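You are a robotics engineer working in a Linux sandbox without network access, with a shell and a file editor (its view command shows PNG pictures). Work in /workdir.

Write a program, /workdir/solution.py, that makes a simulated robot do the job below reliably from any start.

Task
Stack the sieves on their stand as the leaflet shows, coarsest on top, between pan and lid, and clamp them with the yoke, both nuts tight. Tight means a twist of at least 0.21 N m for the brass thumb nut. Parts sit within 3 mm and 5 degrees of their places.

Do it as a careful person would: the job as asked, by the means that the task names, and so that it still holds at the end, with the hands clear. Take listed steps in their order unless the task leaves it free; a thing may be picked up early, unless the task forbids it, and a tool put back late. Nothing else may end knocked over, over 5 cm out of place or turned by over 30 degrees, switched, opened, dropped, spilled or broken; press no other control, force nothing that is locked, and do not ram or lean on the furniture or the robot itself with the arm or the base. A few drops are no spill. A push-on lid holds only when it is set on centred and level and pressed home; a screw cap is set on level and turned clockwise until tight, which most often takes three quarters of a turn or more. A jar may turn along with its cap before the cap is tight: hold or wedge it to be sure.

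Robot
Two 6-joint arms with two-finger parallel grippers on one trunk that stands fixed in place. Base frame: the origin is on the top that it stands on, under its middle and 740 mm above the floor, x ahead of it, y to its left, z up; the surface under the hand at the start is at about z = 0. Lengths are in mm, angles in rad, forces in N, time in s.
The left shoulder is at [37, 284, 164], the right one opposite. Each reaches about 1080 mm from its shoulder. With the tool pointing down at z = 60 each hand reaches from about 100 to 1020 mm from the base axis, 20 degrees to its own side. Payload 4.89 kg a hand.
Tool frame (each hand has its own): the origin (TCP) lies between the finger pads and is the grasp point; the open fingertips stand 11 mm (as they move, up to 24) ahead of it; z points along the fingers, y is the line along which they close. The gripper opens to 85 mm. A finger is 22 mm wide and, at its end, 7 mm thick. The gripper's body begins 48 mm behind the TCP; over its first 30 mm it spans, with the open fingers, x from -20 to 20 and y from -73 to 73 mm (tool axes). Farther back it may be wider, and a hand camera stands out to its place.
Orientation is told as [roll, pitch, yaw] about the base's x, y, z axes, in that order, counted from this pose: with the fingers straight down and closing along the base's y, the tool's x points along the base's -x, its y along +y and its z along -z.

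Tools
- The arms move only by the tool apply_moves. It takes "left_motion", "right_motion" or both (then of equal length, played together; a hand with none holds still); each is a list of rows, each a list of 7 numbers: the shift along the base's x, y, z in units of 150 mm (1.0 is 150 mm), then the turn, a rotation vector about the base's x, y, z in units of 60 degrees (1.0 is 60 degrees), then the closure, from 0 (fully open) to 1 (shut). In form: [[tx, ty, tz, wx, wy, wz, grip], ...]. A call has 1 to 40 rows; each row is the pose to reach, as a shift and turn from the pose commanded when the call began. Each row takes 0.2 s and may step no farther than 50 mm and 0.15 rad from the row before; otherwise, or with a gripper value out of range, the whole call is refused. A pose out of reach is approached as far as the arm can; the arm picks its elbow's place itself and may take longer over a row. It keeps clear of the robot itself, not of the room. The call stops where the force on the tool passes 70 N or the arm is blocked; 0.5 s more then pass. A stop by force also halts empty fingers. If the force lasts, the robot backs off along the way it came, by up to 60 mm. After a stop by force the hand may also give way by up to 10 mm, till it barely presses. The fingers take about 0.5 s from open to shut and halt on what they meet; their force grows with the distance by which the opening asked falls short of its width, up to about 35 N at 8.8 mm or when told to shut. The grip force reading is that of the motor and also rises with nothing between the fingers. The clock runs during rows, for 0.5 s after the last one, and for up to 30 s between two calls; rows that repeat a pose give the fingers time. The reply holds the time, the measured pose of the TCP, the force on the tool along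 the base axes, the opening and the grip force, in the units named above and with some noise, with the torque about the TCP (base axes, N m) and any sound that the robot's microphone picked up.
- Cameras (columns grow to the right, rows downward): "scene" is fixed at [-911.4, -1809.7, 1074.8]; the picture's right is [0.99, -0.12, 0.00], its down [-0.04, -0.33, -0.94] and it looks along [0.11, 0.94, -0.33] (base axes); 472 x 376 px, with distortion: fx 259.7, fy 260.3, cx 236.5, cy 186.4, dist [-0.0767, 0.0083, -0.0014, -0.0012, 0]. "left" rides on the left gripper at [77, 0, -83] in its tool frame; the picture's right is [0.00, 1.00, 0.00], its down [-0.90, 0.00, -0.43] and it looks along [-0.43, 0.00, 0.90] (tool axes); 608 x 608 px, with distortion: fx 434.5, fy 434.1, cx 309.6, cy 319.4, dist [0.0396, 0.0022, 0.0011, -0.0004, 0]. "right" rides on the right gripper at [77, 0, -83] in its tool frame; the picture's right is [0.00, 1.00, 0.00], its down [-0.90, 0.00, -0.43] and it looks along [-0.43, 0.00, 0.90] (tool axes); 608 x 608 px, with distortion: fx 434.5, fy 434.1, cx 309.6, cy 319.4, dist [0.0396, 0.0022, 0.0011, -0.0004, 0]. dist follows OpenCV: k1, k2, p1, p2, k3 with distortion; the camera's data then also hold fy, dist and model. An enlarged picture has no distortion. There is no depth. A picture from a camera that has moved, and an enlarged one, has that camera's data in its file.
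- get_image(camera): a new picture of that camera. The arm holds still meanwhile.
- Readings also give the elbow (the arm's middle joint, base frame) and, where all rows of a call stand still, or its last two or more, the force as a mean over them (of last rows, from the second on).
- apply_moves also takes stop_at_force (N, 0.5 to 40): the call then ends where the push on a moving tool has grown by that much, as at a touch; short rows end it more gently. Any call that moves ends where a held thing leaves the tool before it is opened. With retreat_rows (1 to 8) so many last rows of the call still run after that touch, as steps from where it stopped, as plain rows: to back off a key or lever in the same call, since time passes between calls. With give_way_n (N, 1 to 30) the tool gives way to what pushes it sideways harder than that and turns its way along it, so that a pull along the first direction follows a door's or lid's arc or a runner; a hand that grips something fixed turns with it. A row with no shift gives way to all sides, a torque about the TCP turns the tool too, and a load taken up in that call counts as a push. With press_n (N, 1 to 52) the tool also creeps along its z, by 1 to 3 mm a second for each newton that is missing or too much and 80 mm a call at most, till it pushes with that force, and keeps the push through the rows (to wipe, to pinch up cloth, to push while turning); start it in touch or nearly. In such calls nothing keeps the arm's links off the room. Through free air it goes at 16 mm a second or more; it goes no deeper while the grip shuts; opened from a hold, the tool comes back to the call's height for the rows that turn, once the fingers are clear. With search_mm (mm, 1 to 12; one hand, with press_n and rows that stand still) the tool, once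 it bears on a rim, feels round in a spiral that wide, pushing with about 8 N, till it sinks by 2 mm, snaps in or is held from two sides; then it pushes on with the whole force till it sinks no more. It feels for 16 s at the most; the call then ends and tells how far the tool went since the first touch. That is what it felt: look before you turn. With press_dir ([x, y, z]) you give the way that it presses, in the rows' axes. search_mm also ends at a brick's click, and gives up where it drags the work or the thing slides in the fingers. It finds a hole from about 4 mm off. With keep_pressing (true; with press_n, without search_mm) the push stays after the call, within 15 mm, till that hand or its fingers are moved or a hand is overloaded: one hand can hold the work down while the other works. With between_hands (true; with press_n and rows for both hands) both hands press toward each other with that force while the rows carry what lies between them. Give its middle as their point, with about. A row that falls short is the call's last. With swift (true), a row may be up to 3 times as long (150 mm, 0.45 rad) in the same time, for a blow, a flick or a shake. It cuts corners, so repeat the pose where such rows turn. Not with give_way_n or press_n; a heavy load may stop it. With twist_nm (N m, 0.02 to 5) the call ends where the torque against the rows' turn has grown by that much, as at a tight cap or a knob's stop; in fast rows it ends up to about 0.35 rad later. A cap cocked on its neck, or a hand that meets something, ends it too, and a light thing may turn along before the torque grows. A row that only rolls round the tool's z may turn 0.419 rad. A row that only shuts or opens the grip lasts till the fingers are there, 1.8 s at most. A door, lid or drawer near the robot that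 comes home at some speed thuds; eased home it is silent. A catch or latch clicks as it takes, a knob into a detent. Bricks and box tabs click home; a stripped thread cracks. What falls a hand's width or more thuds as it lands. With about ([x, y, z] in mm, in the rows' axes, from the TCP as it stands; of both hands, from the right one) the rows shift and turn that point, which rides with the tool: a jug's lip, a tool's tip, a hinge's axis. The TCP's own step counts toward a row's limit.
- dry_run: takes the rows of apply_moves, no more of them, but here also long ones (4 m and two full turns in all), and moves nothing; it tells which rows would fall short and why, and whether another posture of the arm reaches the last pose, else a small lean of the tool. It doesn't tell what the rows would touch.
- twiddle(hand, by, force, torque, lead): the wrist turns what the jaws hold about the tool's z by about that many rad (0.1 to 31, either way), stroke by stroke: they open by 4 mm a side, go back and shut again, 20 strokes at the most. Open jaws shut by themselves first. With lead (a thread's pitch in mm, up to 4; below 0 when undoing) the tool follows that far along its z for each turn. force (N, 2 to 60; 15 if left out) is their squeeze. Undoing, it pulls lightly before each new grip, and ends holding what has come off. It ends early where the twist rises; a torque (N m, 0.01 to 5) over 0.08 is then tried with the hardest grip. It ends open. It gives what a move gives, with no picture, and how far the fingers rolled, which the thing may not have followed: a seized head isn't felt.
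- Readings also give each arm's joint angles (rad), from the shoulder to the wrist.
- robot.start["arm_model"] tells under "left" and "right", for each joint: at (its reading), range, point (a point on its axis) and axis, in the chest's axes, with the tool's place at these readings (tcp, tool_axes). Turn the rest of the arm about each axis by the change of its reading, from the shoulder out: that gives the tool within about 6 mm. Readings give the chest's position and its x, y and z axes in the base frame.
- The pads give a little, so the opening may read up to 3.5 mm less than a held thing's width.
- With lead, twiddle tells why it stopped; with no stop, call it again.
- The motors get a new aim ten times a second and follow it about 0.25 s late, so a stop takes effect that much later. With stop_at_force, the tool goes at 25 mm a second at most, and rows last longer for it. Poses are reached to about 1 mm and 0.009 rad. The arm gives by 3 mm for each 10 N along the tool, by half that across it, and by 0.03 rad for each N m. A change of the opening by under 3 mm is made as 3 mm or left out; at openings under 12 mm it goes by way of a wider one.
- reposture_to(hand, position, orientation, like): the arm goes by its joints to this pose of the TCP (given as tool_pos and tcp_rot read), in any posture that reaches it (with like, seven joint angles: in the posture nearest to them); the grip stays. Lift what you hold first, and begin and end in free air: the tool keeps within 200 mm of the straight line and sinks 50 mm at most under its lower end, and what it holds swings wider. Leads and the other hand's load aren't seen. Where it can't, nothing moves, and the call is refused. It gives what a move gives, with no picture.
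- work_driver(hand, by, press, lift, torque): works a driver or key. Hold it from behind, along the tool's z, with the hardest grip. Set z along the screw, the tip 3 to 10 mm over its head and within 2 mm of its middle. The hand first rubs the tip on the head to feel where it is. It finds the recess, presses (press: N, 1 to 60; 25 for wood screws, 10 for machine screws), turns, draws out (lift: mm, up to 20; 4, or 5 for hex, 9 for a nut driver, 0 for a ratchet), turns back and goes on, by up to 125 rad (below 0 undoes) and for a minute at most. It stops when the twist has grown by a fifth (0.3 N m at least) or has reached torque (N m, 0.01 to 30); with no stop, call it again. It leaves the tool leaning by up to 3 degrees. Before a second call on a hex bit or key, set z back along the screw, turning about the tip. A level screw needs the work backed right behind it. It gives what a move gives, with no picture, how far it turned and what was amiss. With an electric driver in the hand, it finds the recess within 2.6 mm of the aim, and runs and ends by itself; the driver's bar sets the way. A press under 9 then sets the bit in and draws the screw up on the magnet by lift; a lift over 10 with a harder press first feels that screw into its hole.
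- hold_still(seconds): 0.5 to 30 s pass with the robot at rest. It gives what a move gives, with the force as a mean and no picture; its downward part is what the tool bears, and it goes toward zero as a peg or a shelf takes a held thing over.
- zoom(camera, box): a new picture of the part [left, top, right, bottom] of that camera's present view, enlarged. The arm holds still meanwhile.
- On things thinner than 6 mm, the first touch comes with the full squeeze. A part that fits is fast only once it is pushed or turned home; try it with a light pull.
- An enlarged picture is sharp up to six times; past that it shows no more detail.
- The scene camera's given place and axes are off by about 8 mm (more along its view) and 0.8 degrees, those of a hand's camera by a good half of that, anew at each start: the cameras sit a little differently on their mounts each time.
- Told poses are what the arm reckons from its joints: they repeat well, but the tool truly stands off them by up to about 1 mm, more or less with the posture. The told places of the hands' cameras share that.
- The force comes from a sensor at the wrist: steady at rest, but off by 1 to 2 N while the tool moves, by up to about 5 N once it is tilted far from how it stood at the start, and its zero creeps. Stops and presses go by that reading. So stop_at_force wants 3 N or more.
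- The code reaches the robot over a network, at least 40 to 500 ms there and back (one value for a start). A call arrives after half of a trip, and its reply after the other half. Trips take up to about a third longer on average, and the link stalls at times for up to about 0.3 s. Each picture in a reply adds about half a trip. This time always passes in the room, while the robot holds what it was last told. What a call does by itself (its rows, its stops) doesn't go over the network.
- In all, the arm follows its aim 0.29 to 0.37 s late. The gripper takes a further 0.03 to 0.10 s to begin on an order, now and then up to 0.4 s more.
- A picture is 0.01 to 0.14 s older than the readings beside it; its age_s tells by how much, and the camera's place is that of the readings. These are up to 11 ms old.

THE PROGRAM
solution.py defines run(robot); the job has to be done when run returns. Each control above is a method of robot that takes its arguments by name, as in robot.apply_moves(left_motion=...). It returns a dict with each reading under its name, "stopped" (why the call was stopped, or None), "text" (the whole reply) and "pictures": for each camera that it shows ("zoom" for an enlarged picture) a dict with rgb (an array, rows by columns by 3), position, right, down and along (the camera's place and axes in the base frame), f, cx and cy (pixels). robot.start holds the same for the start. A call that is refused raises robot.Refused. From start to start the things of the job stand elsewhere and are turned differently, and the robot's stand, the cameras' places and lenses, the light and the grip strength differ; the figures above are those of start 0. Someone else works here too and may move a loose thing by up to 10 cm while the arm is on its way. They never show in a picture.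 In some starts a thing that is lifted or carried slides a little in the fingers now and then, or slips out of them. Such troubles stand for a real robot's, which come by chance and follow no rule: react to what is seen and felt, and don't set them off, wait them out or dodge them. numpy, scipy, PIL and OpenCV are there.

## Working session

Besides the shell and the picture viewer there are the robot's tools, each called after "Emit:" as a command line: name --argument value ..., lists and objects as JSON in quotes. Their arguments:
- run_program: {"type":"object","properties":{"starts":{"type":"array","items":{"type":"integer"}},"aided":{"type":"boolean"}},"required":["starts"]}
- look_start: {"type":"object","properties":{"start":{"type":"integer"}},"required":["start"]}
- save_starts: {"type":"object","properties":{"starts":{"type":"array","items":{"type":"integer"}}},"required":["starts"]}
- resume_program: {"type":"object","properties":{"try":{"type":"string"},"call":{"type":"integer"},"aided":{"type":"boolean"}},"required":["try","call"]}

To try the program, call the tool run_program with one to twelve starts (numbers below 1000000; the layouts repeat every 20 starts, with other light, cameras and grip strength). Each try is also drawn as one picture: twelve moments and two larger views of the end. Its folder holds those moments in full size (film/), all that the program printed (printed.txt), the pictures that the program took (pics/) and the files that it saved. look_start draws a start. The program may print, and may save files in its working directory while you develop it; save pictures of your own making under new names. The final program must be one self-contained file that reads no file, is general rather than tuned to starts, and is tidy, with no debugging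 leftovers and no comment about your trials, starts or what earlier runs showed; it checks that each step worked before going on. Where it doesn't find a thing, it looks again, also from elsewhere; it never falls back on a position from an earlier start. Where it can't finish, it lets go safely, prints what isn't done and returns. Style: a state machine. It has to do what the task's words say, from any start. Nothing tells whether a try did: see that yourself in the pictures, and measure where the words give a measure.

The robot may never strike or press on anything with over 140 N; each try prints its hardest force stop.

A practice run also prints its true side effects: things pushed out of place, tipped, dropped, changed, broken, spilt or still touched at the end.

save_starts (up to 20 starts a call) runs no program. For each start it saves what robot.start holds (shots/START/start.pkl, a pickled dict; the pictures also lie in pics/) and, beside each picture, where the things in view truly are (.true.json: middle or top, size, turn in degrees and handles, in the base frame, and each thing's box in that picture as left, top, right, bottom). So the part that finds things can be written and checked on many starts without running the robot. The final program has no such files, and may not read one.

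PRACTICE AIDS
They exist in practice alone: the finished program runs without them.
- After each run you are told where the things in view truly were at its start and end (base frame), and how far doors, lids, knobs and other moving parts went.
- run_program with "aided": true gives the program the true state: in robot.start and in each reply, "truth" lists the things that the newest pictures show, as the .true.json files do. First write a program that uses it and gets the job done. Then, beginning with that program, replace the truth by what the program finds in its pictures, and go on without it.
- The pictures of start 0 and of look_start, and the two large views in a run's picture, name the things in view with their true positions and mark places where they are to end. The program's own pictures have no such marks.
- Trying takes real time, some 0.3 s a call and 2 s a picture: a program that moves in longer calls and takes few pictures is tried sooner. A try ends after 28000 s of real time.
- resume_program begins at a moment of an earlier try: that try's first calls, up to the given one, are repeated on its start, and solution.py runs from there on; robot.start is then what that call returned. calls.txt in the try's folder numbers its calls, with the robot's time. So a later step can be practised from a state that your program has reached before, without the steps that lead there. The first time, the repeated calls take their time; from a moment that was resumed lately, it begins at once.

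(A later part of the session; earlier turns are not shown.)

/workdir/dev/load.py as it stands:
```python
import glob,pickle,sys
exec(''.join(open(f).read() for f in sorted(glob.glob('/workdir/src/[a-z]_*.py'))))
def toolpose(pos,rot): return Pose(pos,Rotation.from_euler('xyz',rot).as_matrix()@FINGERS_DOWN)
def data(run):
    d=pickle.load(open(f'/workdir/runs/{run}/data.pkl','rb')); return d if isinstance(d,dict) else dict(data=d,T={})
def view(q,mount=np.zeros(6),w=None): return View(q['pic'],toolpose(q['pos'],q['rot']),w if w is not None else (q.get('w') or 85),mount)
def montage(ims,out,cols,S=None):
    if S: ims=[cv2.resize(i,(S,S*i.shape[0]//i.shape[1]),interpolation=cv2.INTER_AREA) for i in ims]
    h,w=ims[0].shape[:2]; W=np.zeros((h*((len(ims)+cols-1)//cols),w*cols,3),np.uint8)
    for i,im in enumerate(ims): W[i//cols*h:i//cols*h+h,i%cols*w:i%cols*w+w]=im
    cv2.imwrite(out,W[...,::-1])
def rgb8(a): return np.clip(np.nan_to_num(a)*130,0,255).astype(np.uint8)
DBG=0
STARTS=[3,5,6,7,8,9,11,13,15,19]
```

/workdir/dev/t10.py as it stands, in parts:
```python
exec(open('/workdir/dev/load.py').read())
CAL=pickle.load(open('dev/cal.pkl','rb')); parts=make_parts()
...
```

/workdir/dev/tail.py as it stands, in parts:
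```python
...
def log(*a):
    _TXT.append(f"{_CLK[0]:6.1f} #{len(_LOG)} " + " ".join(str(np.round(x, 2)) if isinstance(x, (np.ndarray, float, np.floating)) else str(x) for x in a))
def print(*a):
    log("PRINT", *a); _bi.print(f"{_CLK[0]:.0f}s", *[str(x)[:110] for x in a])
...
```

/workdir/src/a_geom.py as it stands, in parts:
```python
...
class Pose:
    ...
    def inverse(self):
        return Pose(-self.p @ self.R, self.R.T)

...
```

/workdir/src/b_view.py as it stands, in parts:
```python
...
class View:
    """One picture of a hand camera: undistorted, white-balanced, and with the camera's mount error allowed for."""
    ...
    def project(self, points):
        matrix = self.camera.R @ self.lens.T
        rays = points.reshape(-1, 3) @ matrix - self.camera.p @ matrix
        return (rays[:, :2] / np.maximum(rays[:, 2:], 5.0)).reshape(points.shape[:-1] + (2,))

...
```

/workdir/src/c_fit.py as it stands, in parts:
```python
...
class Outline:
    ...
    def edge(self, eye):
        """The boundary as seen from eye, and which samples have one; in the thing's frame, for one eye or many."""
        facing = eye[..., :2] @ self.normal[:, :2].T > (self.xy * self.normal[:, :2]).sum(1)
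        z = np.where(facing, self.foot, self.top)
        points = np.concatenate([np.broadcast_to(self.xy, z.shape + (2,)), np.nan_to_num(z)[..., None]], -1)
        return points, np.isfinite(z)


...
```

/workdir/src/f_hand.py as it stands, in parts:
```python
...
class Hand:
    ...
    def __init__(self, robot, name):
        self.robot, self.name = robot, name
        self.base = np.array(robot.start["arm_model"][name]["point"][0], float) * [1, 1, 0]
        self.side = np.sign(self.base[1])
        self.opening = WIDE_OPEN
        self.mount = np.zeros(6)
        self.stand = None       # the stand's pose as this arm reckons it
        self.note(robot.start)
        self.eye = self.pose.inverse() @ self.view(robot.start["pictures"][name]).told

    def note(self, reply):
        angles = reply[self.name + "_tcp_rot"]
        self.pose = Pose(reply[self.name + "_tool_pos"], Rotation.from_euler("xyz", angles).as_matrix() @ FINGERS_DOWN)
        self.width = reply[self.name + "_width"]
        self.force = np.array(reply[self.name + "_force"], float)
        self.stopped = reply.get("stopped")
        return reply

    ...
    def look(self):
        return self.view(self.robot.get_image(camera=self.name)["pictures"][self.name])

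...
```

```bash
cd /workdir && cut -c1-230 runs/014_start21/log.txt | sed -n '200,290p'
```

```text
 616.3 #434 CHOOSE_GRIP yoke ('right', 3, 0) cost 7.7 seat True T [([231.0, -333.0, 17.0], -86.0, 0)] cpu 0.1
 625.0 #437 APPROACH yoke [ 231.5 -333.1   10.5] yaw 93.7 tilt 0.0 T [([231.0, -333.0, 17.0], -86.0, 0)] cpu 0.3
 630.6 #441     .sight_held [ 0.18  0.37 -0.  ] [-0.1  0.   0.1]
 630.6 #441 GRIP yoke held [0.6 0.  0.2] [0. 0. 0.] at [ 231.5 -333.1   10.4] yaw 93.6 tilt 0.3 w 36.0 T [([231.0, -333.0, 17.0], -87.0, 0)] cpu 0.3
 638.4 #445     .sight_held [0.15 0.11 0.16] [ 0.  0. -0.]
 638.4 #445     .sight_base None
 638.4 #445 CARRY yoke held [0.6 0.  0.2] [0. 0. 0.] at [318.3 -53.8 268.6] yaw 93.6 tilt 0.2 w 36.0 T [([318.0, -54.0, 275.0], -87.0, 0)] cpu 0.4
 638.4 #445 PRINT carry: the stand isn't where it was
 648.7 #448    apply_moves {'stop_at_force': 5} stopped in row 18 (right hand): the force on the tool changed by as much as was asked; the commanded pose now lies on the row's line, as far along as the tool got [231.5, -326.5, 37.
 652.2 #450 RECOVER yoke  T [([232.0, -334.0, 17.0], -87.0, 0)] cpu 0.0
 656.7 #454 FIND yoke [ 231.9 -332.6   10.2] yaw 93.4 tilt 0.0 T [([232.0, -334.0, 17.0], -87.0, 0)] cpu 1.2
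 656.7 #455 CHOOSE_GRIP yoke ('right', 4, 0) cost 9.2 seat True T [([232.0, -334.0, 17.0], -87.0, 0)] cpu 0.1
 665.4 #458 APPROACH yoke [ 231.7 -334.    10.4] yaw 93.4 tilt 0.0 T [([232.0, -334.0, 17.0], -87.0, 0)] cpu 0.2
 670.9 #462     .sight_held [-0.17  0.4  -0.15] [ 0. -0. -0.]
 670.9 #462 GRIP yoke held [-0.2  0.  -0.2] [0. 0. 0.] at [ 232.2 -334.    10.4] yaw 93.3 tilt 0.2 w 36.0 T [([232.0, -334.0, 17.0], -87.0, 0)] cpu 0.3
 678.6 #466     .sight_held [ 0.55 -0.2   0.28] [-0. -0.  0.]
 678.6 #466     .sight_base None
 678.6 #466 CARRY yoke held [-0.2  0.  -0.2] [0. 0. 0.] at [317.4 -52.8 268.3] yaw 93.4 tilt 0.2 w 36.0 T [([318.0, -53.0, 275.0], -87.0, 0)] cpu 0.3
 678.6 #466 PRINT carry: the stand isn't where it was
 689.1 #469    apply_moves {'stop_at_force': 5} stopped in row 18 (right hand): the force on the tool changed by as much as was asked; the commanded pose now lies on the row's line, as far along as the tool got [231.6, -326.3, 36.
 692.8 #471 RECOVER yoke  T [([232.0, -334.0, 17.0], -87.0, 0)] cpu 0.0
 697.3 #475 FIND yoke [ 232.  -332.2   10.5] yaw 93.5 tilt 0.0 T [([232.0, -334.0, 17.0], -87.0, 0)] cpu 1.0
 697.3 #476 CHOOSE_GRIP yoke ('right', 2, 0) cost 9.4 seat True T [([232.0, -334.0, 17.0], -87.0, 0)] cpu 0.1
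 705.5 #479 APPROACH yoke [ 231.7 -333.    10.7] yaw 93.5 tilt 0.0 T [([232.0, -334.0, 17.0], -87.0, 0)] cpu 0.2
 711.6 #484     .sight_held [0.13 0.31 0.29] [-0.  0.  0.]
 711.6 #484 GRIP yoke held [-0.5  0.   0.1] [0. 0. 0.] at [ 232.  -333.    10.7] yaw 93.4 tilt 0.1 w 36.0 T [([232.0, -334.0, 17.0], -87.0, 0)] cpu 0.2
 719.1 #488     .sight_held [0.49 0.06 0.53] [ 0.   0.  -0.1]
 719.1 #488     .sight_base [-0.11 -0.33  0.  ] 0.33
 719.1 #488 CARRY yoke held [-0.5  0.   0.1] [0. 0. 0.] at [318.  -53.2 268. ] yaw 93.3 tilt 0.2 w 36.0 T [([318.0, -55.0, 274.0], -87.0, 0)] cpu 0.3
 721.3 #491     .sight_rod [-0.43 -0.12  0.  ]
 723.4 #493     .sight_held [0.03 0.37 0.16] [ 0. -0. -0.]
 723.4 #493 AIM yoke held [-0.5  0.   0.1] [0. 0. 0.] at [317.6 -54.  235.3] yaw 93.4 tilt 0.2 w 36.0 off [-0.43 -0.12  0.  ] T [([317.0, -55.0, 242.0], -87.0, 0)] cpu 0.4
 735.0 #500    apply_moves {'stop_at_force': 6} stopped in row 18 (right hand): the force on the tool changed by as much as was asked; the commanded pose now lies on the row's line, as far along as the tool got [317.7, -50.0, 222.
 736.2 #501 SEAT yoke  T [([318.0, -55.0, 202.0], -87.0, 0)] cpu 0.0
 741.6 #506 INSPECT yoke  T [([318.0, -55.0, 202.0], -87.0, 0)] cpu 0.5
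 745.5 #510 FIND first nut [ 313.3 -365.2  -10.6] yaw 0.0 tilt 0.0 T [([310.0, -366.0, 12.0], 94.0, 0), ([331.0, -429.0, 12.0], 94.0, 0)] cpu 0.5
 745.5 #511 CHOOSE_GRIP first nut ('right', 0, 27) cost 9.1 seat True T [([310.0, -366.0, 12.0], 94.0, 0), ([331.0, -429.0, 12.0], 94.0, 0)] cpu 0.3
 751.4 #514 APPROACH first nut [ 313.3 -365.2  -10.6] yaw 0.0 tilt 0.0 T [([310.0, -366.0, 12.0], 94.0, 0), ([331.0, -429.0, 12.0], 94.0, 0)] cpu 0.1
 751.4 #514 PRINT approach: the first nut isn't where it was
 754.0 #515 RECOVER first nut  T [([310.0, -366.0, 12.0], 94.0, 0), ([331.0, -429.0, 12.0], 94.0, 0)] cpu 0.0
 756.2 #519 FIND first nut [ 312.9 -365.2  -10. ] yaw 0.0 tilt 0.0 T [([310.0, -366.0, 12.0], 94.0, 0), ([331.0, -429.0, 12.0], 94.0, 0)] cpu 0.5
 756.2 #520 CHOOSE_GRIP first nut ('right', 0, 27) cost 9.3 seat True T [([310.0, -366.0, 12.0], 94.0, 0), ([331.0, -429.0, 12.0], 94.0, 0)] cpu 0.4
 762.0 #523 APPROACH first nut [ 312.9 -365.2  -10. ] yaw 0.0 tilt 0.0 T [([310.0, -366.0, 12.0], 94.0, 0), ([331.0, -429.0, 12.0], 94.0, 0)] cpu 0.2
 762.0 #523 PRINT approach: the first nut isn't where it was
 764.7 #524 RECOVER first nut  T [([310.0, -366.0, 12.0], 94.0, 0), ([331.0, -429.0, 12.0], 94.0, 0)] cpu 0.0
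 766.9 #528 FIND first nut [ 312.9 -365.3  -10. ] yaw 0.0 tilt 0.0 T [([310.0, -366.0, 12.0], 94.0, 0), ([331.0, -429.0, 12.0], 94.0, 0)] cpu 0.5
 766.9 #529 CHOOSE_GRIP first nut ('right', 0, 27) cost 9.3 seat True T [([310.0, -366.0, 12.0], 94.0, 0), ([331.0, -429.0, 12.0], 94.0, 0)] cpu 0.3
 772.5 #532 APPROACH first nut [ 312.9 -365.3  -10. ] yaw 0.0 tilt 0.0 T [([310.0, -366.0, 12.0], 94.0, 0), ([331.0, -429.0, 12.0], 94.0, 0)] cpu 0.2
 772.5 #532 PRINT approach: the first nut isn't where it was
 775.1 #533 RECOVER first nut  T [([310.0, -366.0, 12.0], 94.0, 0), ([331.0, -429.0, 12.0], 94.0, 0)] cpu 0.0
 777.2 #537 FIND first nut [ 313.1 -365.2  -10.1] yaw 0.0 tilt 0.0 T [([310.0, -366.0, 12.0], 94.0, 0), ([331.0, -429.0, 12.0], 94.0, 0)] cpu 0.6
 777.2 #538 CHOOSE_GRIP first nut ('right', 0, 27) cost 9.2 seat True T [([310.0, -366.0, 12.0], 94.0, 0), ([331.0, -429.0, 12.0], 94.0, 0)] cpu 0.4
 783.1 #541 APPROACH first nut [ 313.1 -365.2  -10.1] yaw 0.0 tilt 0.0 T [([310.0, -366.0, 12.0], 94.0, 0), ([331.0, -429.0, 12.0], 94.0, 0)] cpu 0.1
 783.1 #541 PRINT approach: the first nut isn't where it was
 785.7 #542 RECOVER first nut  T [([310.0, -366.0, 12.0], 94.0, 0), ([331.0, -429.0, 12.0], 94.0, 0)] cpu 0.0
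 787.8 #546 FIND first nut [ 312.9 -365.1   -9.8] yaw 0.0 tilt 0.0 T [([310.0, -366.0, 12.0], 94.0, 0), ([331.0, -429.0, 12.0], 94.0, 0)] cpu 0.6
 787.8 #547 CHOOSE_GRIP first nut ('right', 0, 27) cost 9.2 seat True T [([310.0, -366.0, 12.0], 94.0, 0), ([331.0, -429.0, 12.0], 94.0, 0)] cpu 0.3
 793.6 #550 APPROACH first nut [ 312.9 -365.1   -9.8] yaw 0.0 tilt 0.0 T [([310.0, -366.0, 12.0], 94.0, 0), ([331.0, -429.0, 12.0], 94.0, 0)] cpu 0.2
 793.6 #550 PRINT approach: the first nut isn't where it was
 796.1 #551 RECOVER first nut  T [([310.0, -366.0, 12.0], 94.0, 0), ([331.0, -429.0, 12.0], 94.0, 0)] cpu 0.0
 798.4 #555 FIND first nut [ 313.1 -365.2  -10.3] yaw 0.0 tilt 0.0 T [([310.0, -366.0, 12.0], 94.0, 0), ([331.0, -429.0, 12.0], 94.0, 0)] cpu 0.7
 798.4 #556 CHOOSE_GRIP first nut ('right', 0, 27) cost 9.2 seat True T [([310.0, -366.0, 12.0], 94.0, 0), ([331.0, -429.0, 12.0], 94.0, 0)] cpu 0.5
 804.5 #559 APPROACH first nut [ 313.1 -365.2  -10.3] yaw 0.0 tilt 0.0 T [([310.0, -366.0, 12.0], 94.0, 0), ([331.0, -429.0, 12.0], 94.0, 0)] cpu 0.2
 804.5 #559 PRINT approach: the first nut isn't where it was
 807.0 #560 RECOVER first nut  T [([310.0, -366.0, 12.0], 94.0, 0), ([331.0, -429.0, 12.0], 94.0, 0)] cpu 0.0
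 809.1 #564 FIND first nut [ 313.4 -365.1  -10.1] yaw 0.0 tilt 0.0 T [([310.0, -366.0, 12.0], 94.0, 0), ([331.0, -429.0, 12.0], 94.0, 0)] cpu 0.6
 809.1 #565 CHOOSE_GRIP first nut ('right', 0, 27) cost 9.1 seat True T [([310.0, -366.0, 12.0], 94.0, 0), ([331.0, -429.0, 12.0], 94.0, 0)] cpu 0.5
 815.0 #568 APPROACH first nut [ 313.4 -365.1  -10.1] yaw 0.0 tilt 0.0 T [([310.0, -366.0, 12.0], 94.0, 0), ([331.0, -429.0, 12.0], 94.0, 0)] cpu 0.2
 815.0 #568 PRINT approach: the first nut isn't where it was
 817.5 #569 RECOVER first nut  T [([310.0, -366.0, 12.0], 94.0, 0), ([331.0, -429.0, 12.0], 94.0, 0)] cpu 0.0
 819.6 #573 FIND first nut [ 313.1 -365.   -10.2] yaw 0.0 tilt 0.0 T [([310.0, -366.0, 12.0], 94.0, 0), ([331.0, -429.0, 12.0], 94.0, 0)] cpu 0.5
 819.6 #574 CHOOSE_GRIP first nut ('right', 0, 27) cost 9.2 seat True T [([310.0, -366.0, 12.0], 94.0, 0), ([331.0, -429.0, 12.0], 94.0, 0)] cpu 0.5
 825.6 #577 APPROACH first nut [ 313.1 -365.   -10.2] yaw 0.0 tilt 0.0 T [([310.0, -366.0, 12.0], 94.0, 0), ([331.0, -429.0, 12.0], 94.0, 0)] cpu 0.1
 825.6 #577 PRINT approach: the first nut isn't where it was
 828.1 #578 RECOVER first nut  T [([310.0, -366.0, 12.0], 94.0, 0), ([331.0, -429.0, 12.0], 94.0, 0)] cpu 0.0
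 828.1 #578 PRINT The first nut won't go into its place.
 830.0 #579 FINISH first nut  T [([310.0, -366.0, 12.0], 94.0, 0), ([331.0, -429.0, 12.0], 94.0, 0)] cpu 0.0
 830.0 #579 PRINT Not done: first nut, second nut, tightening the nuts
```

```bash
cd /workdir && cut -c1-240 runs/014_start22/log.txt | grep -v "sight_base\|CHOOSE\|READ_LABEL\|FIND" | sed -n '18,200p' | sed 's/the force on the tool changed by as much as was asked; the commanded pose now lies on the row.s line, as far along as the tool got//'
```

```text
  52.7 #37 CALIBRATE pan ([([1.7, -1.2, 5.4, -3.3, 7.8, 1.0], '[304.2   9.5   0. ] yaw 179.9 tilt 0.0'), ([-2.1, 0.7, -5.1, -1.4, 0.4, 12.8], '[305.6   9.6   0. ] yaw -180.0 tilt 0.0')], [([305.0, 10.0, 112.0], -90.0, 0)], []) T [([327.0, -
  67.1 #45 APPROACH pan [ 326.1 -197.4    4.1] yaw 0.0 tilt 0.0 T [([327.0, -197.0, 22.0], -90.0, 0)] cpu 0.2
  71.5 #49     .sight_held [0.02 0.89 0.09] [-0.  0. -0.]
  71.5 #49 GRIP pan held [ 0.7  0.  -0.4] [0. 0. 0.] at [ 326.4 -197.7    4.1] yaw 132.2 tilt 0.3 w 3.6 T [([327.0, -197.0, 22.0], -90.0, 0)] cpu 0.4
  77.8 #53     .sight_held [-0.72  0.42  5.13] [-1.5  1.6 -0. ]
  77.8 #53 CARRY pan held [-0.1  0.4  4.8] [-1.5  1.6 -0. ] at [303.8   9.9 248.5] yaw 179.8 tilt 2.4 w 3.6 T [([304.0, 11.0, 271.0], -42.0, 0)] cpu 0.4
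  82.4 #56     .sight_held [ 0.01 -0.1  -0.65] [-0.  0.  0.]
  82.4 #56 AIM pan held [-0.   0.3  4.1] [-1.5  1.6  0. ] at [304.1   9.1  41.5] yaw -179.8 tilt 0.1 w 3.6 off [0. 0. 0.] T [([304.0, 9.0, 63.0], -42.0, 2)] cpu 0.3
  86.2 #58    apply_moves {'stop_at_force': 6} stopped in row 8 (right hand):  [252.8, 8.7, 65.1] F [0.2, -0.6
  87.4 #59 SEAT pan  T [([305.0, 10.0, 41.0], -42.0, 0)] cpu 0.0
  92.5 #64 INSPECT pan  T [([305.0, 10.0, 41.0], -42.0, 0)] cpu 0.5
 100.3 #73     .sight_label [437.9 352.5   3.4] yaw 150.0 tilt 0.0
 107.1 #77 APPROACH blue sieve [437.9 352.8   3.5] yaw 150.0 tilt 0.0 T [([437.0, 353.0, 22.0], -120.0, 0)] cpu 0.2
 111.4 #81     .sight_held [-0.54  0.92  2.7 ] [-0.  0.  0.]
 111.4 #81 GRIP blue sieve held [-0.   0.  -0.2] [0. 0. 0.] at [437.6 353.    3.5] yaw 150.0 tilt 0.4 w 4.0 T [([437.0, 353.0, 22.0], -120.0, 0)] cpu 0.3
 119.3 #85     .sight_held [-0.46 -0.06 -0.4 ] [-0.  0.  0.]
 119.3 #85 CARRY blue sieve held [-0.   0.  -0.2] [0. 0. 0.] at [306.   10.2 254.4] yaw 180.0 tilt 0.3 w 4.0 T [([306.0, 10.0, 272.0], -90.0, 1)] cpu 0.3
 123.3 #88     .sight_held [ 0.02 -0.46 -0.36] [-0. -0. -0.]
 123.3 #88 AIM blue sieve held [-0.   0.  -0.2] [0. 0. 0.] at [305.3   9.9  67.8] yaw 180.0 tilt 0.5 w 4.0 off [0. 0. 0.] T [([305.0, 10.0, 86.0], -90.0, 1)] cpu 0.2
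 126.6 #90    apply_moves {'stop_at_force': 6} stopped in row 7 (left hand):  [254.3, 9.9, 90.5] F [0.0, 0.4, 
 127.7 #91 SEAT blue sieve  T [([305.0, 10.0, 68.0], -90.0, 0)] cpu 0.0
 132.8 #96     .sight_label [305.9   9.4  49.6] yaw 180.0 tilt 0.0
 132.8 #96 INSPECT blue sieve  T [([305.0, 10.0, 68.0], -90.0, 0)] cpu 0.5
 140.9 #105     .sight_label [ 460.  -197.1    3.3] yaw 167.0 tilt 0.0
 146.9 #109 APPROACH green sieve [ 459.9 -197.5    3.9] yaw 167.0 tilt 0.0 T [([461.0, -197.0, 22.0], -103.0, 0)] cpu 0.2
 151.3 #113     .sight_held [0.17 1.38 1.08] [ 0. -0. -0.]
 151.3 #113 GRIP green sieve held [-0.   0.   0.1] [0. 0. 0.] at [ 460.3 -197.6    3.9] yaw 167.3 tilt 0.2 w 4.0 T [([460.0, -197.0, 22.0], -103.0, 0)] cpu 0.3
 158.1 #117     .sight_held [-0.57 -0.08  0.45] [-0.  0.  0.]
 158.1 #117 CARRY green sieve held [-0.   0.   0.1] [0. 0. 0.] at [304.   10.1 254. ] yaw 179.7 tilt 0.4 w 4.0 T [([303.0, 11.0, 270.0], -93.0, 0)] cpu 0.3
 161.7 #120     .sight_held [-0.2   0.08  0.15] [-0. -0.  0.]
 161.7 #120 AIM green sieve held [-0.   0.   0.1] [0. 0. 0.] at [304.3   9.1  95.5] yaw -179.8 tilt 0.4 w 4.0 off [0. 0. 0.] T [([304.0, 10.0, 112.0], -93.0, 0)] cpu 0.4
 165.1 #122    apply_moves {'stop_at_force': 6} stopped in row 7 (right hand):  [253.3, 9.7, 119.1] F [0.9, -0
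 166.2 #123 SEAT green sieve  T [([304.0, 10.0, 95.0], -93.0, 0)] cpu 0.0
 171.4 #128     .sight_label [303.5   9.8  76.4] yaw 177.0 tilt 0.0
 171.4 #128 INSPECT green sieve  T [([304.0, 10.0, 95.0], -93.0, 0)] cpu 0.4
 179.7 #137     .sight_label [297.9 216.8   3.6] yaw -176.0 tilt 0.0
 185.6 #141 APPROACH yellow sieve [297.8 216.5   3.7] yaw -176.0 tilt 0.0 T [([297.0, 217.0, 22.0], -86.0, 0)] cpu 0.1
 189.8 #145     .sight_held [-0.39  0.39  0.65] [0. 0. 0.]
 189.8 #145 GRIP yellow sieve held [-0.3  0.  -0.2] [0. 0. 0.] at [298.1 216.5   3.7] yaw -176.1 tilt 0.3 w 4.0 T [([298.0, 217.0, 22.0], -86.0, 0)] cpu 0.2
 196.0 #149     .sight_held [ 0.56 -0.14 -0.97] [-0. -0.  0.]
 196.0 #149 CARRY yellow sieve held [ 0.2 -0.1 -1.2] [-0. -0.  0.] at [305.5  10.2 254.1] yaw -179.7 tilt 0.1 w 4.0 T [([306.0, 10.0, 271.0], -90.0, 0)] cpu 0.2
 199.3 #152     .sight_held [-0.14 -0.14  0.08] [-0.  0.  0.]
 199.3 #152 AIM yellow sieve held [ 0.1 -0.3 -1.1] [-0.  0.  0.] at [305.1   8.6 121.1] yaw -179.9 tilt 0.2 w 4.0 off [0. 0. 0.] T [([305.0, 9.0, 138.0], -90.0, 0)] cpu 0.3
 202.9 #154    apply_moves {'stop_at_force': 6} stopped in row 8 (left hand):  [254.8, 9.2, 144.6] F [0.2, 0.0
 204.0 #155 SEAT yellow sieve  T [([306.0, 9.0, 122.0], -90.0, 0)] cpu 0.0
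 208.7 #160     .sight_label [306.5   8.9 103.5] yaw 180.0 tilt 0.0
 208.7 #160 INSPECT yellow sieve  T [([306.0, 9.0, 122.0], -90.0, 0)] cpu 0.3
 213.2 #168     .sight_label [437.7 216.7   3.4] yaw -159.0 tilt 0.0
 218.3 #172 APPROACH red sieve [437.5 216.4   3.8] yaw -159.0 tilt 0.0 T [([437.0, 217.0, 22.0], -69.0, 0)] cpu 0.1
 222.7 #176     .sight_held [-1.53 -0.37  1.47] [-0.  0.  0.]
 222.7 #176 GRIP red sieve held [0.4 0.  0.3] [0. 0. 0.] at [437.9 216.8   3.8] yaw -134.9 tilt 0.2 w 3.6 T [([438.0, 216.0, 22.0], -70.0, 0)] cpu 0.3
 229.2 #180     .sight_held [ 0.59  0.15 -2.03] [ 0.  0. -0.]
 229.2 #180 CARRY red sieve held [ 1.   0.2 -1.7] [ 0.  0. -0.] at [305.1   9.7 255.6] yaw -155.9 tilt 0.3 w 3.6 T [([305.0, 9.0, 271.0], -91.0, 0)] cpu 0.3
 232.6 #183     .sight_held [ 0.21  0.09 -0.01] [-0. -0. -0.]
 232.6 #183 AIM red sieve held [ 1.2  0.2 -1.7] [ 0. -0. -0.] at [305.1   9.9 149. ] yaw -156.2 tilt 0.3 w 3.6 off [0. 0. 0.] T [([305.0, 9.0, 165.0], -92.0, 0)] cpu 0.2
 235.8 #185    apply_moves {'stop_at_force': 6} stopped in row 7 (left hand):  [259.6, -11.9, 172.3] F [0.1, 0
 236.9 #186 SEAT red sieve  T [([306.0, 9.0, 149.0], -91.0, 0)] cpu 0.0
 241.0 #191     .sight_label [307.    8.1 130.5] yaw 179.0 tilt 0.0
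 241.0 #191 INSPECT red sieve  T [([306.0, 9.0, 149.0], -91.0, 0)] cpu 0.4
 246.2 #199     .sight_label [299. 353.  -1.] yaw -141.0 tilt 0.0
 250.3 #203 APPROACH black sieve [300.5 348.9  -0.5] yaw -141.0 tilt 0.0 T [([297.0, 353.0, 22.0], -52.0, 0)] cpu 0.3
 254.7 #207     .sight_held [-7.05 -0.6  10.98] [ 0.  0. -0.]
 254.7 #207 GRIP black sieve held [0.7 0.  0.1] [0. 0. 0.] at [300.6 349.2  -0.5] yaw 75.4 tilt 0.1 w 4.0 T [([301.0, 350.0, 22.0], -47.0, 0)] cpu 0.5
 256.8 #208    apply_moves {} stopped in row 4 (left hand): the held thing left the tool; the commanded pose is now the measured one [313.8, 398.4, 70.6] F [0.0, 0.1, -0.4] w 0.0 []
 256.8 #208 CARRY black sieve held [0.7 0.  0.1] [0. 0. 0.] at [300.3 349.   29.3] yaw 75.4 tilt 0.2 w 0.0 T [([301.0, 350.0, 22.0], -47.0, 0)] cpu 0.0
 256.8 #208 PRINT carry: the left hand was stopped: stopped in row 4 (left hand): the held thing left the tool; the commanded pose is now the measured one
 260.1 #210 RECOVER black sieve  T [([301.0, 350.0, 22.0], -47.0, 0)] cpu 0.0
 263.4 #218     .sight_label [301.6 349.8   3.7] yaw -137.0 tilt 0.0
 267.6 #222 APPROACH black sieve [ 3.074e+02  3.502e+02 -2.000e-01] yaw -137.0 tilt 3.1 T [([301.0, 350.0, 22.0], -47.0, 0)] cpu 0.2
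 271.9 #226     .sight_held [-2.35  0.58  2.13] [-0.  0.  0.]
 271.9 #226 GRIP black sieve held [0.6 0.  0.4] [0. 0. 0.] at [ 3.075e+02  3.505e+02 -2.000e-01] yaw -113.2 tilt 3.0 w 4.0 T [([310.0, 350.0, 22.0], -56.0, 0)] cpu 0.4
 278.9 #230     .sight_held [-0.82  1.46  0.9 ] [-0. -0.  0.]
 278.9 #230 CARRY black sieve held [-0.2  1.5  1.2] [-0. -0.  0.] at [307.2   9.6 252.4] yaw -156.0 tilt 0.2 w 3.6 T [([306.0, 8.0, 274.0], -97.0, 1)] cpu 0.6
 282.0 #233     .sight_held [0.1  0.3  0.31] [-0.  0.  0.]
 282.0 #233 AIM black sieve held [-0.1  1.8  1.6] [-0.  0.  0.] at [306.6   9.6 175.9] yaw -156.1 tilt 0.4 w 3.6 off [0. 0. 0.] T [([305.0, 9.0, 198.0], -97.0, 1)] cpu 0.4
 285.6 #235 SEAT black sieve  T [([304.0, 9.0, 176.0], -97.0, 1)] cpu 0.0
 285.6 #235 PRINT seat: the black sieve didn't go home
 296.3 #239    apply_moves {'stop_at_force': 5} stopped in row 18 (left hand):  [289.2, 300.6, 43.4] F [0.1, 0
 299.6 #241 RECOVER black sieve  T [([308.0, 348.0, 22.0], -51.0, 0)] cpu 0.0
 303.2 #249     .sight_label [309.  347.4   3.6] yaw -141.0 tilt 0.0
 307.4 #253 APPROACH black sieve [308.6 347.6   3.7] yaw -141.0 tilt 0.0 T [([308.0, 348.0, 22.0], -51.0, 0)] cpu 0.2
 311.8 #257     .sight_held [-1.85  0.28  0.16] [0. 0. 0.]
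 311.8 #257 GRIP black sieve held [ 1.1  0.  -0.2] [0. 0. 0.] at [308.6 347.9   3.7] yaw 86.8 tilt 0.5 w 3.6 T [([309.0, 349.0, 22.0], -50.0, 0)] cpu 0.4
 319.3 #261     .sight_held [0.08 0.65 0.71] [ 0.  0. -0.]
 319.3 #261 CARRY black sieve held [ 1.1  0.  -0.2] [0. 0. 0.] at [305.2  10.1 254.1] yaw 48.1 tilt 0.2 w 3.6 T [([307.0, 10.0, 272.0], -89.0, 1)] cpu 0.4
 322.2 #264     .sight_held [ 0.22 -0.01  0.41] [ 0. -0. -0.]
 322.2 #264 AIM black sieve held [ 1.1  0.  -0.2] [0. 0. 0.] at [305.5   9.4 176.4] yaw 47.7 tilt 0.4 w 3.6 off [0. 0. 0.] T [([307.0, 9.0, 194.0], -89.0, 0)] cpu 0.5
 326.1 #266    apply_moves {'stop_at_force': 6} stopped in row 8 (left hand):  [340.1, 46.9, 198.8] F [0.0, -0
 327.2 #267 SEAT black sieve  T [([307.0, 9.0, 176.0], -89.0, 0)] cpu 0.0
 330.5 #272     .sight_label [307.    8.4 157.7] yaw -179.0 tilt 0.0
 330.5 #272 INSPECT black sieve  T [([307.0, 9.0, 176.0], -89.0, 0)] cpu 0.6
 340.8 #281 APPROACH lid [ 459.3 -333.     5.1] yaw 0.0 tilt 0.0 T [([426.0, -344.0, 23.0], -90.0, 0)] cpu 0.1
 340.8 #281 PRINT approach: the lid isn't where it was
 342.9 #282 RECOVER lid  T [([407.0, -350.0, 23.0], -90.0, 0)] cpu 0.0
 352.3 #294 APPROACH lid [ 405.2 -350.     4.1] yaw 0.0 tilt 0.0 T [([407.0, -350.0, 23.0], -90.0, 0)] cpu 0.1
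 358.2 #299     .sight_held [-0.07 -0.01  0.  ] [0. 0. 0.]
 358.2 #299 GRIP lid held [ 0.5  0.  -0.1] [0. 0. 0.] at [ 405.1 -349.5    4.1] yaw 12.1 tilt 0.2 w 17.7 T [([407.0, -349.0, 23.0], -90.0, 0)] cpu 0.2
 365.7 #303     .sight_held [0.2  0.65 4.07] [ 0. -0.  0.]
 365.7 #303 CARRY lid held [0.7 0.6 3.9] [ 0. -0.  0.] at [303.6  10.5 251.1] yaw 59.8 tilt 0.3 w 17.7 T [([305.0, 12.0, 269.0], -42.0, 0)] cpu 0.3
 368.3 #306     .sight_held [ 0.03  0.18 -0.17] [ 0.  0. -0.]
 368.3 #306 AIM lid held [0.8 0.8 3.8] [ 0. -0. -0.] at [304.1   9.7 203.2] yaw 60.1 tilt 0.2 w 17.7 off [0. 0. 0.] T [([305.0, 11.0, 222.0], -42.0, 0)] cpu 0.2
 372.8 #309    apply_moves {'stop_at_force': 6} stopped in row 8 (right hand):  [305.3, 9.8, 228.7] F [0.1, 0.
 373.9 #310 SEAT lid  T [([306.0, 11.0, 204.0], -42.0, 0)] cpu 0.0
 377.4 #315 INSPECT lid  T [([306.0, 11.0, 204.0], -42.0, 0)] cpu 0.3
 387.3 #323 APPROACH yoke [ 232.7 -265.7   10.7] yaw 90.1 tilt 0.0 T [([234.0, -265.0, 17.0], -90.0, 0)] cpu 0.2
 392.2 #327     .sight_held [0.35 1.33 0.25] [ 0.  0. -0.]
 392.2 #327 GRIP yoke held [0.1 0.  0.2] [0. 0. 0.] at [ 233.6 -265.7   10.7] yaw 90.0 tilt 0.3 w 35.9 T [([234.0, -265.0, 17.0], -90.0, 0)] cpu 0.2
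 398.9 #331     .sight_held [-0.14 -0.26  0.11] [-0.  0.  0.]
 398.9 #331 CARRY yoke held [0.1 0.  0.2] [0. 0. 0.] at [304.6   9.2 268. ] yaw 90.1 tilt 0.3 w 35.9 T [([304.0, 10.0, 274.0], -90.0, 1)] cpu 0.3
 400.5 #334     .sight_rod [-0.22 -0.48  0.  ]
 402.0 #336     .sight_held [-0.2  -0.4   0.23] [ 0. -0. -0.]
 402.0 #336 AIM yoke held [0.1 0.  0.2] [0. 0. 0.] at [304.1   9.  235. ] yaw 90.0 tilt 0.4 w 35.9 off [-0.22 -0.48  0.  ] T [([304.0, 10.0, 241.0], -90.0, 0)] cpu 0.5
 405.7 #339    apply_moves {'stop_at_force': 6} stopped in row 5 (right hand):  [304.4, 13.9, 250.9] F [0.8, -
 409.9 #340    apply_moves {'press_n': 8, 'press_dir': [0, 0, -1], 'search_mm': 4} stopped in row 1 (right hand): it sank and bears again, or is held from two sides; the commanded pose is now the measured one [304.6, 14.2, 222.6] F [0.6, -0
 411.1 #341 SEAT yoke  T [([305.0, 10.0, 202.0], -90.0, 0)] cpu 0.0
 416.0 #346 INSPECT yoke  T [([305.0, 10.0, 202.0], -90.0, 0)] cpu 0.3
 424.5 #354 APPROACH first nut [ 325.4 -308.1    4.3] yaw 0.0 tilt 0.0 T [([327.0, -307.0, 12.0], 90.0, 0), ([327.0, -367.0, 12.0], 90.0, 0)] cpu 0.1
 428.9 #358     .sight_held [ 1.26  1.13 -1.27] [-0.7  2.3 -0. ]
 428.9 #358 GRIP first nut held [-0.2  0.   0.2] [0. 0. 0.] at [ 325.3 -308.     4.2] yaw 59.7 tilt 0.4 w 26.8 T [([326.0, -307.0, 12.0], 95.0, 0), ([327.0, -367.0, 12.0], 90.0, 0)] cpu 0.2
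 435.5 #362     .sight_held [ 0.64 -0.97 -0.6 ] [ 0.  0. -0.]
 435.5 #362 CARRY first nut held [ 0.4 -1.  -0.4] [ 0.  0. -0.] at [303. -63. 264.] yaw 0.1 tilt 0.2 w 26.8 T [([305.0, -62.0, 271.0], 35.0, 1)] cpu 0.3
 437.5 #365     .sight_rod [0.08 0.05 0.  ]
 439.4 #367     .sight_held None
 439.4 #367 AIM first nut held [ 0.4 -1.  -0.4] [ 0.  0. -0.] at [303.7 -62.6 234.8] yaw -0.2 tilt 0.2 w 26.8 off [0.08 0.05 0.  ] T [([306.0, -61.0, 242.0], 35.0, 1)] cpu 0.4
 439.4 #367 PRINT aim: the first nut has slipped from its grip
 449.6 #371    apply_moves {'stop_at_force': 5} stopped in row 18 (right hand):  [325.3, -306.9, 35.8] F [0.3,
 452.8 #373 RECOVER first nut  T [([326.0, -305.0, 12.0], 95.0, 0)] cpu 0.0
 460.5 #381 APPROACH first nut [ 324.4 -306.     4.3] yaw 0.0 tilt 0.0 T [([326.0, -305.0, 12.0], 95.0, 0), ([327.0, -367.0, 12.0], 90.0, 0)] cpu 0.1
 465.1 #385     .sight_held [ 1.84  0.7  -1.5 ] [-0.   2.8  0. ]
 465.1 #385 GRIP first nut held [-0.1  0.  -0.3] [0. 0. 0.] at [ 324.8 -306.5    4.3] yaw 47.7 tilt 0.1 w 27.6 T [([326.0, -305.0, 12.0], 95.0, 0), ([327.0, -367.0, 12.0], 90.0, 0)] cpu 0.2
 471.8 #389     .sight_held [-0.11 -0.67 -0.3 ] [-0.  0. -0.]
 471.8 #389 CARRY first nut held [-0.1  0.  -0.3] [0. 0. 0.] at [303.6 -62.4 263.7] yaw 0.1 tilt 0.3 w 27.6 T [([305.0, -62.0, 271.0], 47.0, 0)] cpu 0.2
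 473.8 #392     .sight_rod [0.21 0.33 0.  ]
 475.7 #394     .sight_held None
 475.7 #394 AIM first nut held [-0.1  0.  -0.3] [0. 0. 0.] at [304.  -62.7 235.1] yaw -0.0 tilt 0.3 w 27.6 off [0.21 0.33 0.  ] T [([306.0, -62.0, 243.0], 47.0, 0)] cpu 0.4
 475.7 #394 PRINT aim: the first nut has slipped from its grip
 485.9 #398    apply_moves {'stop_at_force': 5} stopped in row 18 (right hand):  [324.8, -306.4, 35.2] F [-0.1
 489.1 #400 RECOVER first nut  T [([326.0, -305.0, 12.0], 95.0, 0)] cpu 0.0
 491.4 #464 PRINT choose_grip: no grip on the first nut is in reach
 498.4 #465 RECOVER first nut  T [([326.0, -305.0, 12.0], 95.0, 0), ([327.0, -367.0, 12.0], 90.0, 0)] cpu 0.0
 505.1 #473 APPROACH first nut [ 325.1 -306.     4.3] yaw 0.0 tilt 0.0 T [([326.0, -305.0, 12.0], 95.0, 0), ([327.0, -367.0, 12.0], 90.0, 0)] cpu 0.2
 510.2 #477     .sight_held [ 1.71  1.72 -1.49] [-1.4  2.8 -0. ]
 510.2 #477 GRIP first nut held [ 0.5  0.  -0. ] [0. 0. 0.] at [ 325.3 -306.     4.3] yaw 71.8 tilt 0.2 w 27.6 T [([326.0, -305.0, 12.0], 95.0, 1), ([327.0, -367.0, 12.0], 90.0, 0)] cpu 0.2
 516.9 #481     .sight_held [ 0.69 -1.46 -0.79] [ 0. -0.  0.]
 516.9 #481 CARRY first nut held [ 1.2 -1.5 -0.8] [ 0. -0.  0.] at [302.2 -63.7 264.1] yaw -0.3 tilt 0.3 w 27.6 T [([304.0, -62.0, 271.0], 23.0, 0)] cpu 0.4
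 519.0 #484     .sight_rod [0.02 0.05 0.  ]
 520.9 #486     .sight_held [ 0.59 -0.21 -0.47] [ 0.  0. -0.]
 520.9 #486 AIM first nut held [ 1.8 -1.7 -1.3] [0. 0. 0.] at [303.6 -62.3 235.4] yaw 0.3 tilt 0.2 w 27.6 off [0.02 0.05 0.  ] T [([306.0, -60.0, 242.0], 24.0, 1)] cpu 0.4
 523.3 #488    apply_moves {'stop_at_force': 6} stopped in row 3 (right hand):  [305.8, -60.5, 256.1] F [0.1, 
 528.2 #489    apply_moves {'press_n': 8, 'press_dir': [0, 0, -1], 'search_mm': 4} stopped in row 1 (right hand): it sank and bears again, or is held from two sides; the commanded pose is now the measured one [304.6, -62.3, 246.7] F [0.1, -
 529.3 #490 SEAT first nut  T [([305.0, -62.0, 223.0], 25.0, 0)] cpu 0.0
 600.9 #497    twiddle {'hand': 'right', 'by': 16.0, 'force': 20, 'torque': 0.08, 'lead': 1.25} None [304.9, -62.1, 241.6] F [-0.4, -0.6, 0.4] w 40.9 ['fingers rolled: 16.005', 'strokes: 7']
 663.7 #498    twiddle {'hand': 'right', 'by': 16.0, 'force': 20, 'torque': 0.08, 'lead': 1.25} None [304.7, -62.3, 239.5] F [0.3, -0.2, 0.3] w 40.9 ['fingers rolled: 16.005', 'strokes: 7']
 671.6 #499    twiddle {'hand': 'right', 'by': 1.1652184219082145, 'force': 20, 'torque': 0.08, 'lead': 1.25} None [304.8, -62.1, 239.2] F [0.7, -0.1, 0.7] w 40.9 ['fingers rolled: 1.169', 'strokes: 2']
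 671.6 #499 RUN_DOWN first nut  T [([305.0, -62.0, 217.0], -80.0, 0)] cpu 0.1
 679.3 #508 APPROACH second nut [ 325.2 -367.2    4.3] yaw 0.0 tilt 0.0 T [([327.0, -367.0, 12.0], 90.0, 0)] cpu 0.2
 683.7 #512     .sight_held [ 0.27  0.03 -0.14] [ 0.  0. -0.]
 683.7 #512 GRIP second nut held [0.5 0.  0.4] [0. 0. 0.] at [ 325.3 -367.9    4.3] yaw 11.8 tilt 0.2 w 27.2 T [([327.0, -368.0, 12.0], 90.0, 0)] cpu 0.2
 691.3 #516     .sight_held [-0.08 -0.12  0.4 ] [-0. -0. -0.]
 691.3 #516 CARRY second nut held [0.5 0.  0.4] [0. 0. 0.] at [304.8  82.1 261.9] yaw -0.3 tilt 0.1 w 27.2 T [([306.0, 82.0, 270.0], 78.0, 0)] cpu 0.3
 693.2 #519     .sight_rod [-0.17  0.09  0.  ]
 694.9 #521     .sight_held [-0.59  0.08  0.94] [-0. -0.  0.]
 694.9 #521 AIM second nut held [-0.1  0.1  1.3] [-0. -0.  0.] at [304.9  81.  233.7] yaw -0.4 tilt 0.6 w 27.2 off [-0.17  0.09  0.  ] T [([306.0, 81.0, 243.0], 77.0, 1)] cpu 0.5
 703.1 #528    apply_moves {'stop_at_force': 6} stopped in row 9 (right hand):  [307.0, 81.7, 249.1] F [0.5, 0
 704.2 #529 SEAT second nut  T [([305.0, 82.0, 223.0], 74.0, 0)] cpu 0.0
 770.9 #532    twiddle {'hand': 'right', 'by': 16.0, 'force': 20, 'torque': 0.08, 'lead': 1.25} None [305.1, 81.9, 240.4] F [0.2, -0.3, -0.3] w 42.0 ['fingers rolled: 16.005', 'strokes: 7']
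 835.3 #533    twiddle {'hand': 'right', 'by': 16.0, 'force': 20, 'torque': 0.08, 'lead': 1.25} None [305.1, 82.0, 236.6] F [0.6, 0.0, -0.3] w 40.9 ['fingers rolled: 16.005', 'strokes: 7']
 842.9 #534    twiddle {'hand': 'right', 'by': 1.1652184219082145, 'force': 20, 'torque': 0.08, 'lead': 1.25} None [305.0, 81.9, 236.5] F [0.9, 0.3, 0.2] w 40.9 ['fingers rolled: 1.169', 'strokes: 2']
 842.9 #534 RUN_DOWN second nut  T [([305.0, 82.0, 217.0], -36.0, 0)] cpu 0.1
 878.1 #541    twiddle {'hand': 'right', 'by': 12.0, 'force': 20, 'torque': 0.1, 'lead': 1.25} the twist at the wrist rose to the torque asked for [305.4, 81.7, 236.1] F [0.3, 0.3, 0.6] w 42.0 ['fingers rolled: 5.114', 'strokes: 4']
 912.8 #546    twiddle {'hand': 'right', 'by': 12.0, 'force': 20, 'torque': 0.35, 'lead': 1.25} the twist at the wrist rose to the torque asked for [304.7, -62.1, 236.0] F [0.6, 0.0, 0.6] w 40.9 ['fingers rolled: 4.555', 'strokes: 4']
 935.4 #551    twiddle {'hand': 'right', 'by': 12.0, 'force': 20, 'torque': 0.35, 'lead': 1.25} the twist at the wrist rose to the torque asked for [305.1, 81.7, 237.1] F [0.4, 0.3, 0.6] w 42.0 ['fingers rolled: 1.1', 'strokes: 2']
 952.2 #556    twiddle {'hand': 'right', 'by': 12.0, 'force': 20, 'torque': 0.35, 'lead': 1.25} the twist at the wrist rose to the torque asked for [304.7, -62.7, 236.6] F [0.4, 0.6, 0.2] w 41.2 ['fingers rolled: 0.0', 'strokes: 2']
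 952.2 #556 TIGHTEN second nut  T [([305.0, 82.0, 216.0], -25.0, 0)] cpu 0.1
 956.3 #558 FINISH second nut  T [([305.0, 82.0, 216.0], -25.0, 0)] cpu 0.0
 956.3 #558 PRINT The stack is built and clamped.
```

```bash
cd /workdir && cat > dev/cl.py <<'EOF'
exec(open('/workdir/dev/load.py').read())
import re
class Run:
    def __init__(s,name):
        s.name=name
        d=pickle.load(open(f'/workdir/runs/{name}/calls.pkl','rb')); s.start=d['start']; s.calls=d['calls']; s.notes=d.get('notes',[])
        s.log=open(f'/workdir/runs/{name}/log.txt').read().split('\n')
    def pic(s,i):
        n,k,r=s.calls[i]; c,p=next(iter(r['pictures'].items())); return k['camera'],{**p,'rgb':cv2.imdecode(p['rgb'],1)}
    def state(s,i,h):
        for n,k,r in s.calls[i::-1]:
            if h+'_tool_pos' in r: return toolpose(r[h+'_tool_pos'],r[h+'_tcp_rot']),r[h+'_width']
    def view(s,i,mount=np.zeros(6)):
        h,p=s.pic(i); t,w=s.state(i,h); return View(p,t,w,np.array(mount,float))
    def truth(s,i,key):
        return [t for t in s.calls[i][2].get('truth',[]) if key in t['name']]
    def pics(s,a=0,b=None): return [i for i,(n,k,r) in enumerate(s.calls) if n in('get_image','zoom') and i>=a and (b is None or i<b)]
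def draw(im,v,outline,pose,col=(255,0,255),S=1):
    pts,ok=outline.edge(pose.inverse()(v.camera.p))
    for u,w in v.project(pose(pts[ok]))*S+(S-1)/2:
        if 0<=u<im.shape[1]-1 and 0<=w<im.shape[0]-1: im[int(round(w)),int(round(u))]=col
    return im
EOF
export OMP_NUM_THREADS=1; python3 - <<'EOF'
exec(open('/workdir/dev/cl.py').read())
R=Run('014_start21')
ids=[i for i in R.pics(6,103) if R.calls[i][0]=='zoom']
print(ids)
sel=[8,24,27,30,58,61,92,95]
montage([R.pic(i)[1]['rgb'] for i in sel],'/workdir/pics/m.png',4,380)
print(R.calls[24][2].keys(), R.calls[24][2].get('truth'))
EOF
```

```text
[8, 11, 14, 17, 24, 27, 30, 33, 42, 45, 48, 51, 58, 61, 64, 67, 76, 79, 82, 85, 92, 95, 98, 101]
dict_keys(['stopped', 'text', '4.63 times; it has an f, cx and cy of its own', 'truth', 'pictures']) [{'name': 'sieve stand', 'centre': [318.0, -55.0, 112.0], 'size': [200.0, 140.0, 225.0], 'yaw': -87.0, 'tilt': 0, 'foot_top_z': [0.0, 225.0]}, {'name': 'receiver pan', 'centre': [320.0, -260.0, 22.0], 'size': [106.0, 106.0, 35.0], 'yaw': -86.0, 'tilt': 0, 'foot_top_z': [4.0, 39.0]}, {'name': 'blue sieve', 'centre': [437.0, 303.0, 22.0], 'size': [106.0, 106.0, 35.0], 'yaw': -120.0, 'tilt': 0, 'foot_top_z': [4.0, 39.0]}, {'name': 'green sieve', 'centre': [454.0, -251.0, 22.0], 'size': [106.0, 106.0, 35.0], 'yaw': -99.0, 'tilt': 0, 'foot_top_z': [4.0, 39.0]}, {'name': 'yellow sieve', 'centre': [297.0, 167.0, 22.0], 'size': [106.0, 106.0, 35.0], 'yaw': -86.0, 'tilt': 0, 'foot_top_z': [4.0, 39.0]}, {'name': 'red sieve', 'centre': [437.0, 167.0, 22.0], 'size': [106.0, 106.0, 35.0], 'yaw': -69.0, 'tilt': 0, 'foot_top_z': [4.0, 39.0]}, {'name': 'black sieve', 'centre': [297.0, 303.0, 22.0], 'size': [106.0, 106.0, 35.0], 'yaw': -52.0, 'tilt': 0, 'foot_top_z': [4.0, 39.0]}, {'name': 'sieve lid',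 'centre': [462.0, -387.0, 23.0], 'size': [106.0, 106.0, 37.0], 'yaw': -86.0, 'tilt': 0, 'foot_top_z': [4.0, 41.0]}, {'name': 'clamp yoke', 'centre': [231.0, -333.0, 17.0], 'size': [180.0, 36.0, 12.0], 'yaw': -86.0, 'tilt': 0, 'foot_top_z': [11.0, 23.0]}, {'name': 'sieve stack leaflet', 'centre': [656.0, -63.0, 133.0], 'size': [420.0, 193.0, 265.0], 'yaw': -92.0, 'tilt': 0, 'foot_top_z': [0.0, 265.0]}, {'name': 'sieve clamp tray', 'centre': [362.0, -325.0, 6.0], 'size': [280.0, 320.0, 11.0], 'yaw': -86.0, 'tilt': 0, 'foot_top_z': [0.0, 11.0]}]
```

View /workdir/pics/m.png

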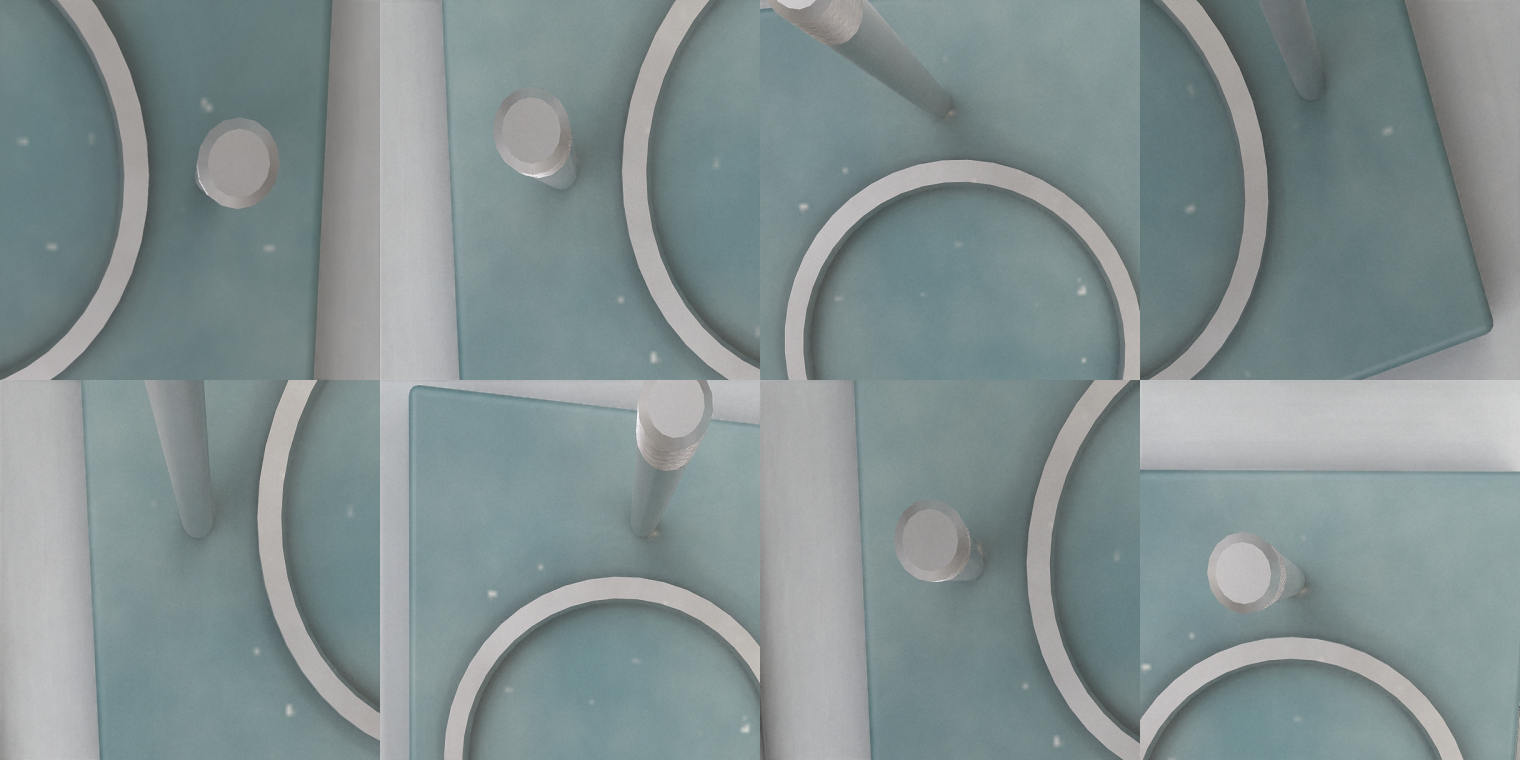

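```bash
cd /workdir && export OMP_NUM_THREADS=1; python3 - <<'EOF'
exec(open('/workdir/dev/cl.py').read())
R=Run('014_start22')
print(R.pics(191,272),R.pics(346,395))
sel=[194,198,202,206,221,225,229,232]
print([R.calls[i][0] for i in sel])
montage([R.pic(i)[1]['rgb'] for i in sel],'/workdir/pics/m.png',4,480)
sel=[349,353,357,361,366,515,520,486-1]
montage([R.pic(i)[1]['rgb'] for i in sel],'/workdir/pics/m2.png',4,480)
EOF
```

```text
[193, 194, 197, 198, 202, 206, 212, 213, 216, 217, 221, 225, 229, 232, 243, 244, 247, 248, 252, 256, 260, 263, 270, 271] [348, 349, 353, 357, 361, 363, 364, 366, 375, 376, 380, 384, 388, 390, 391, 393]
['zoom', 'zoom', 'get_image', 'get_image', 'get_image', 'get_image', 'get_image', 'get_image']
```

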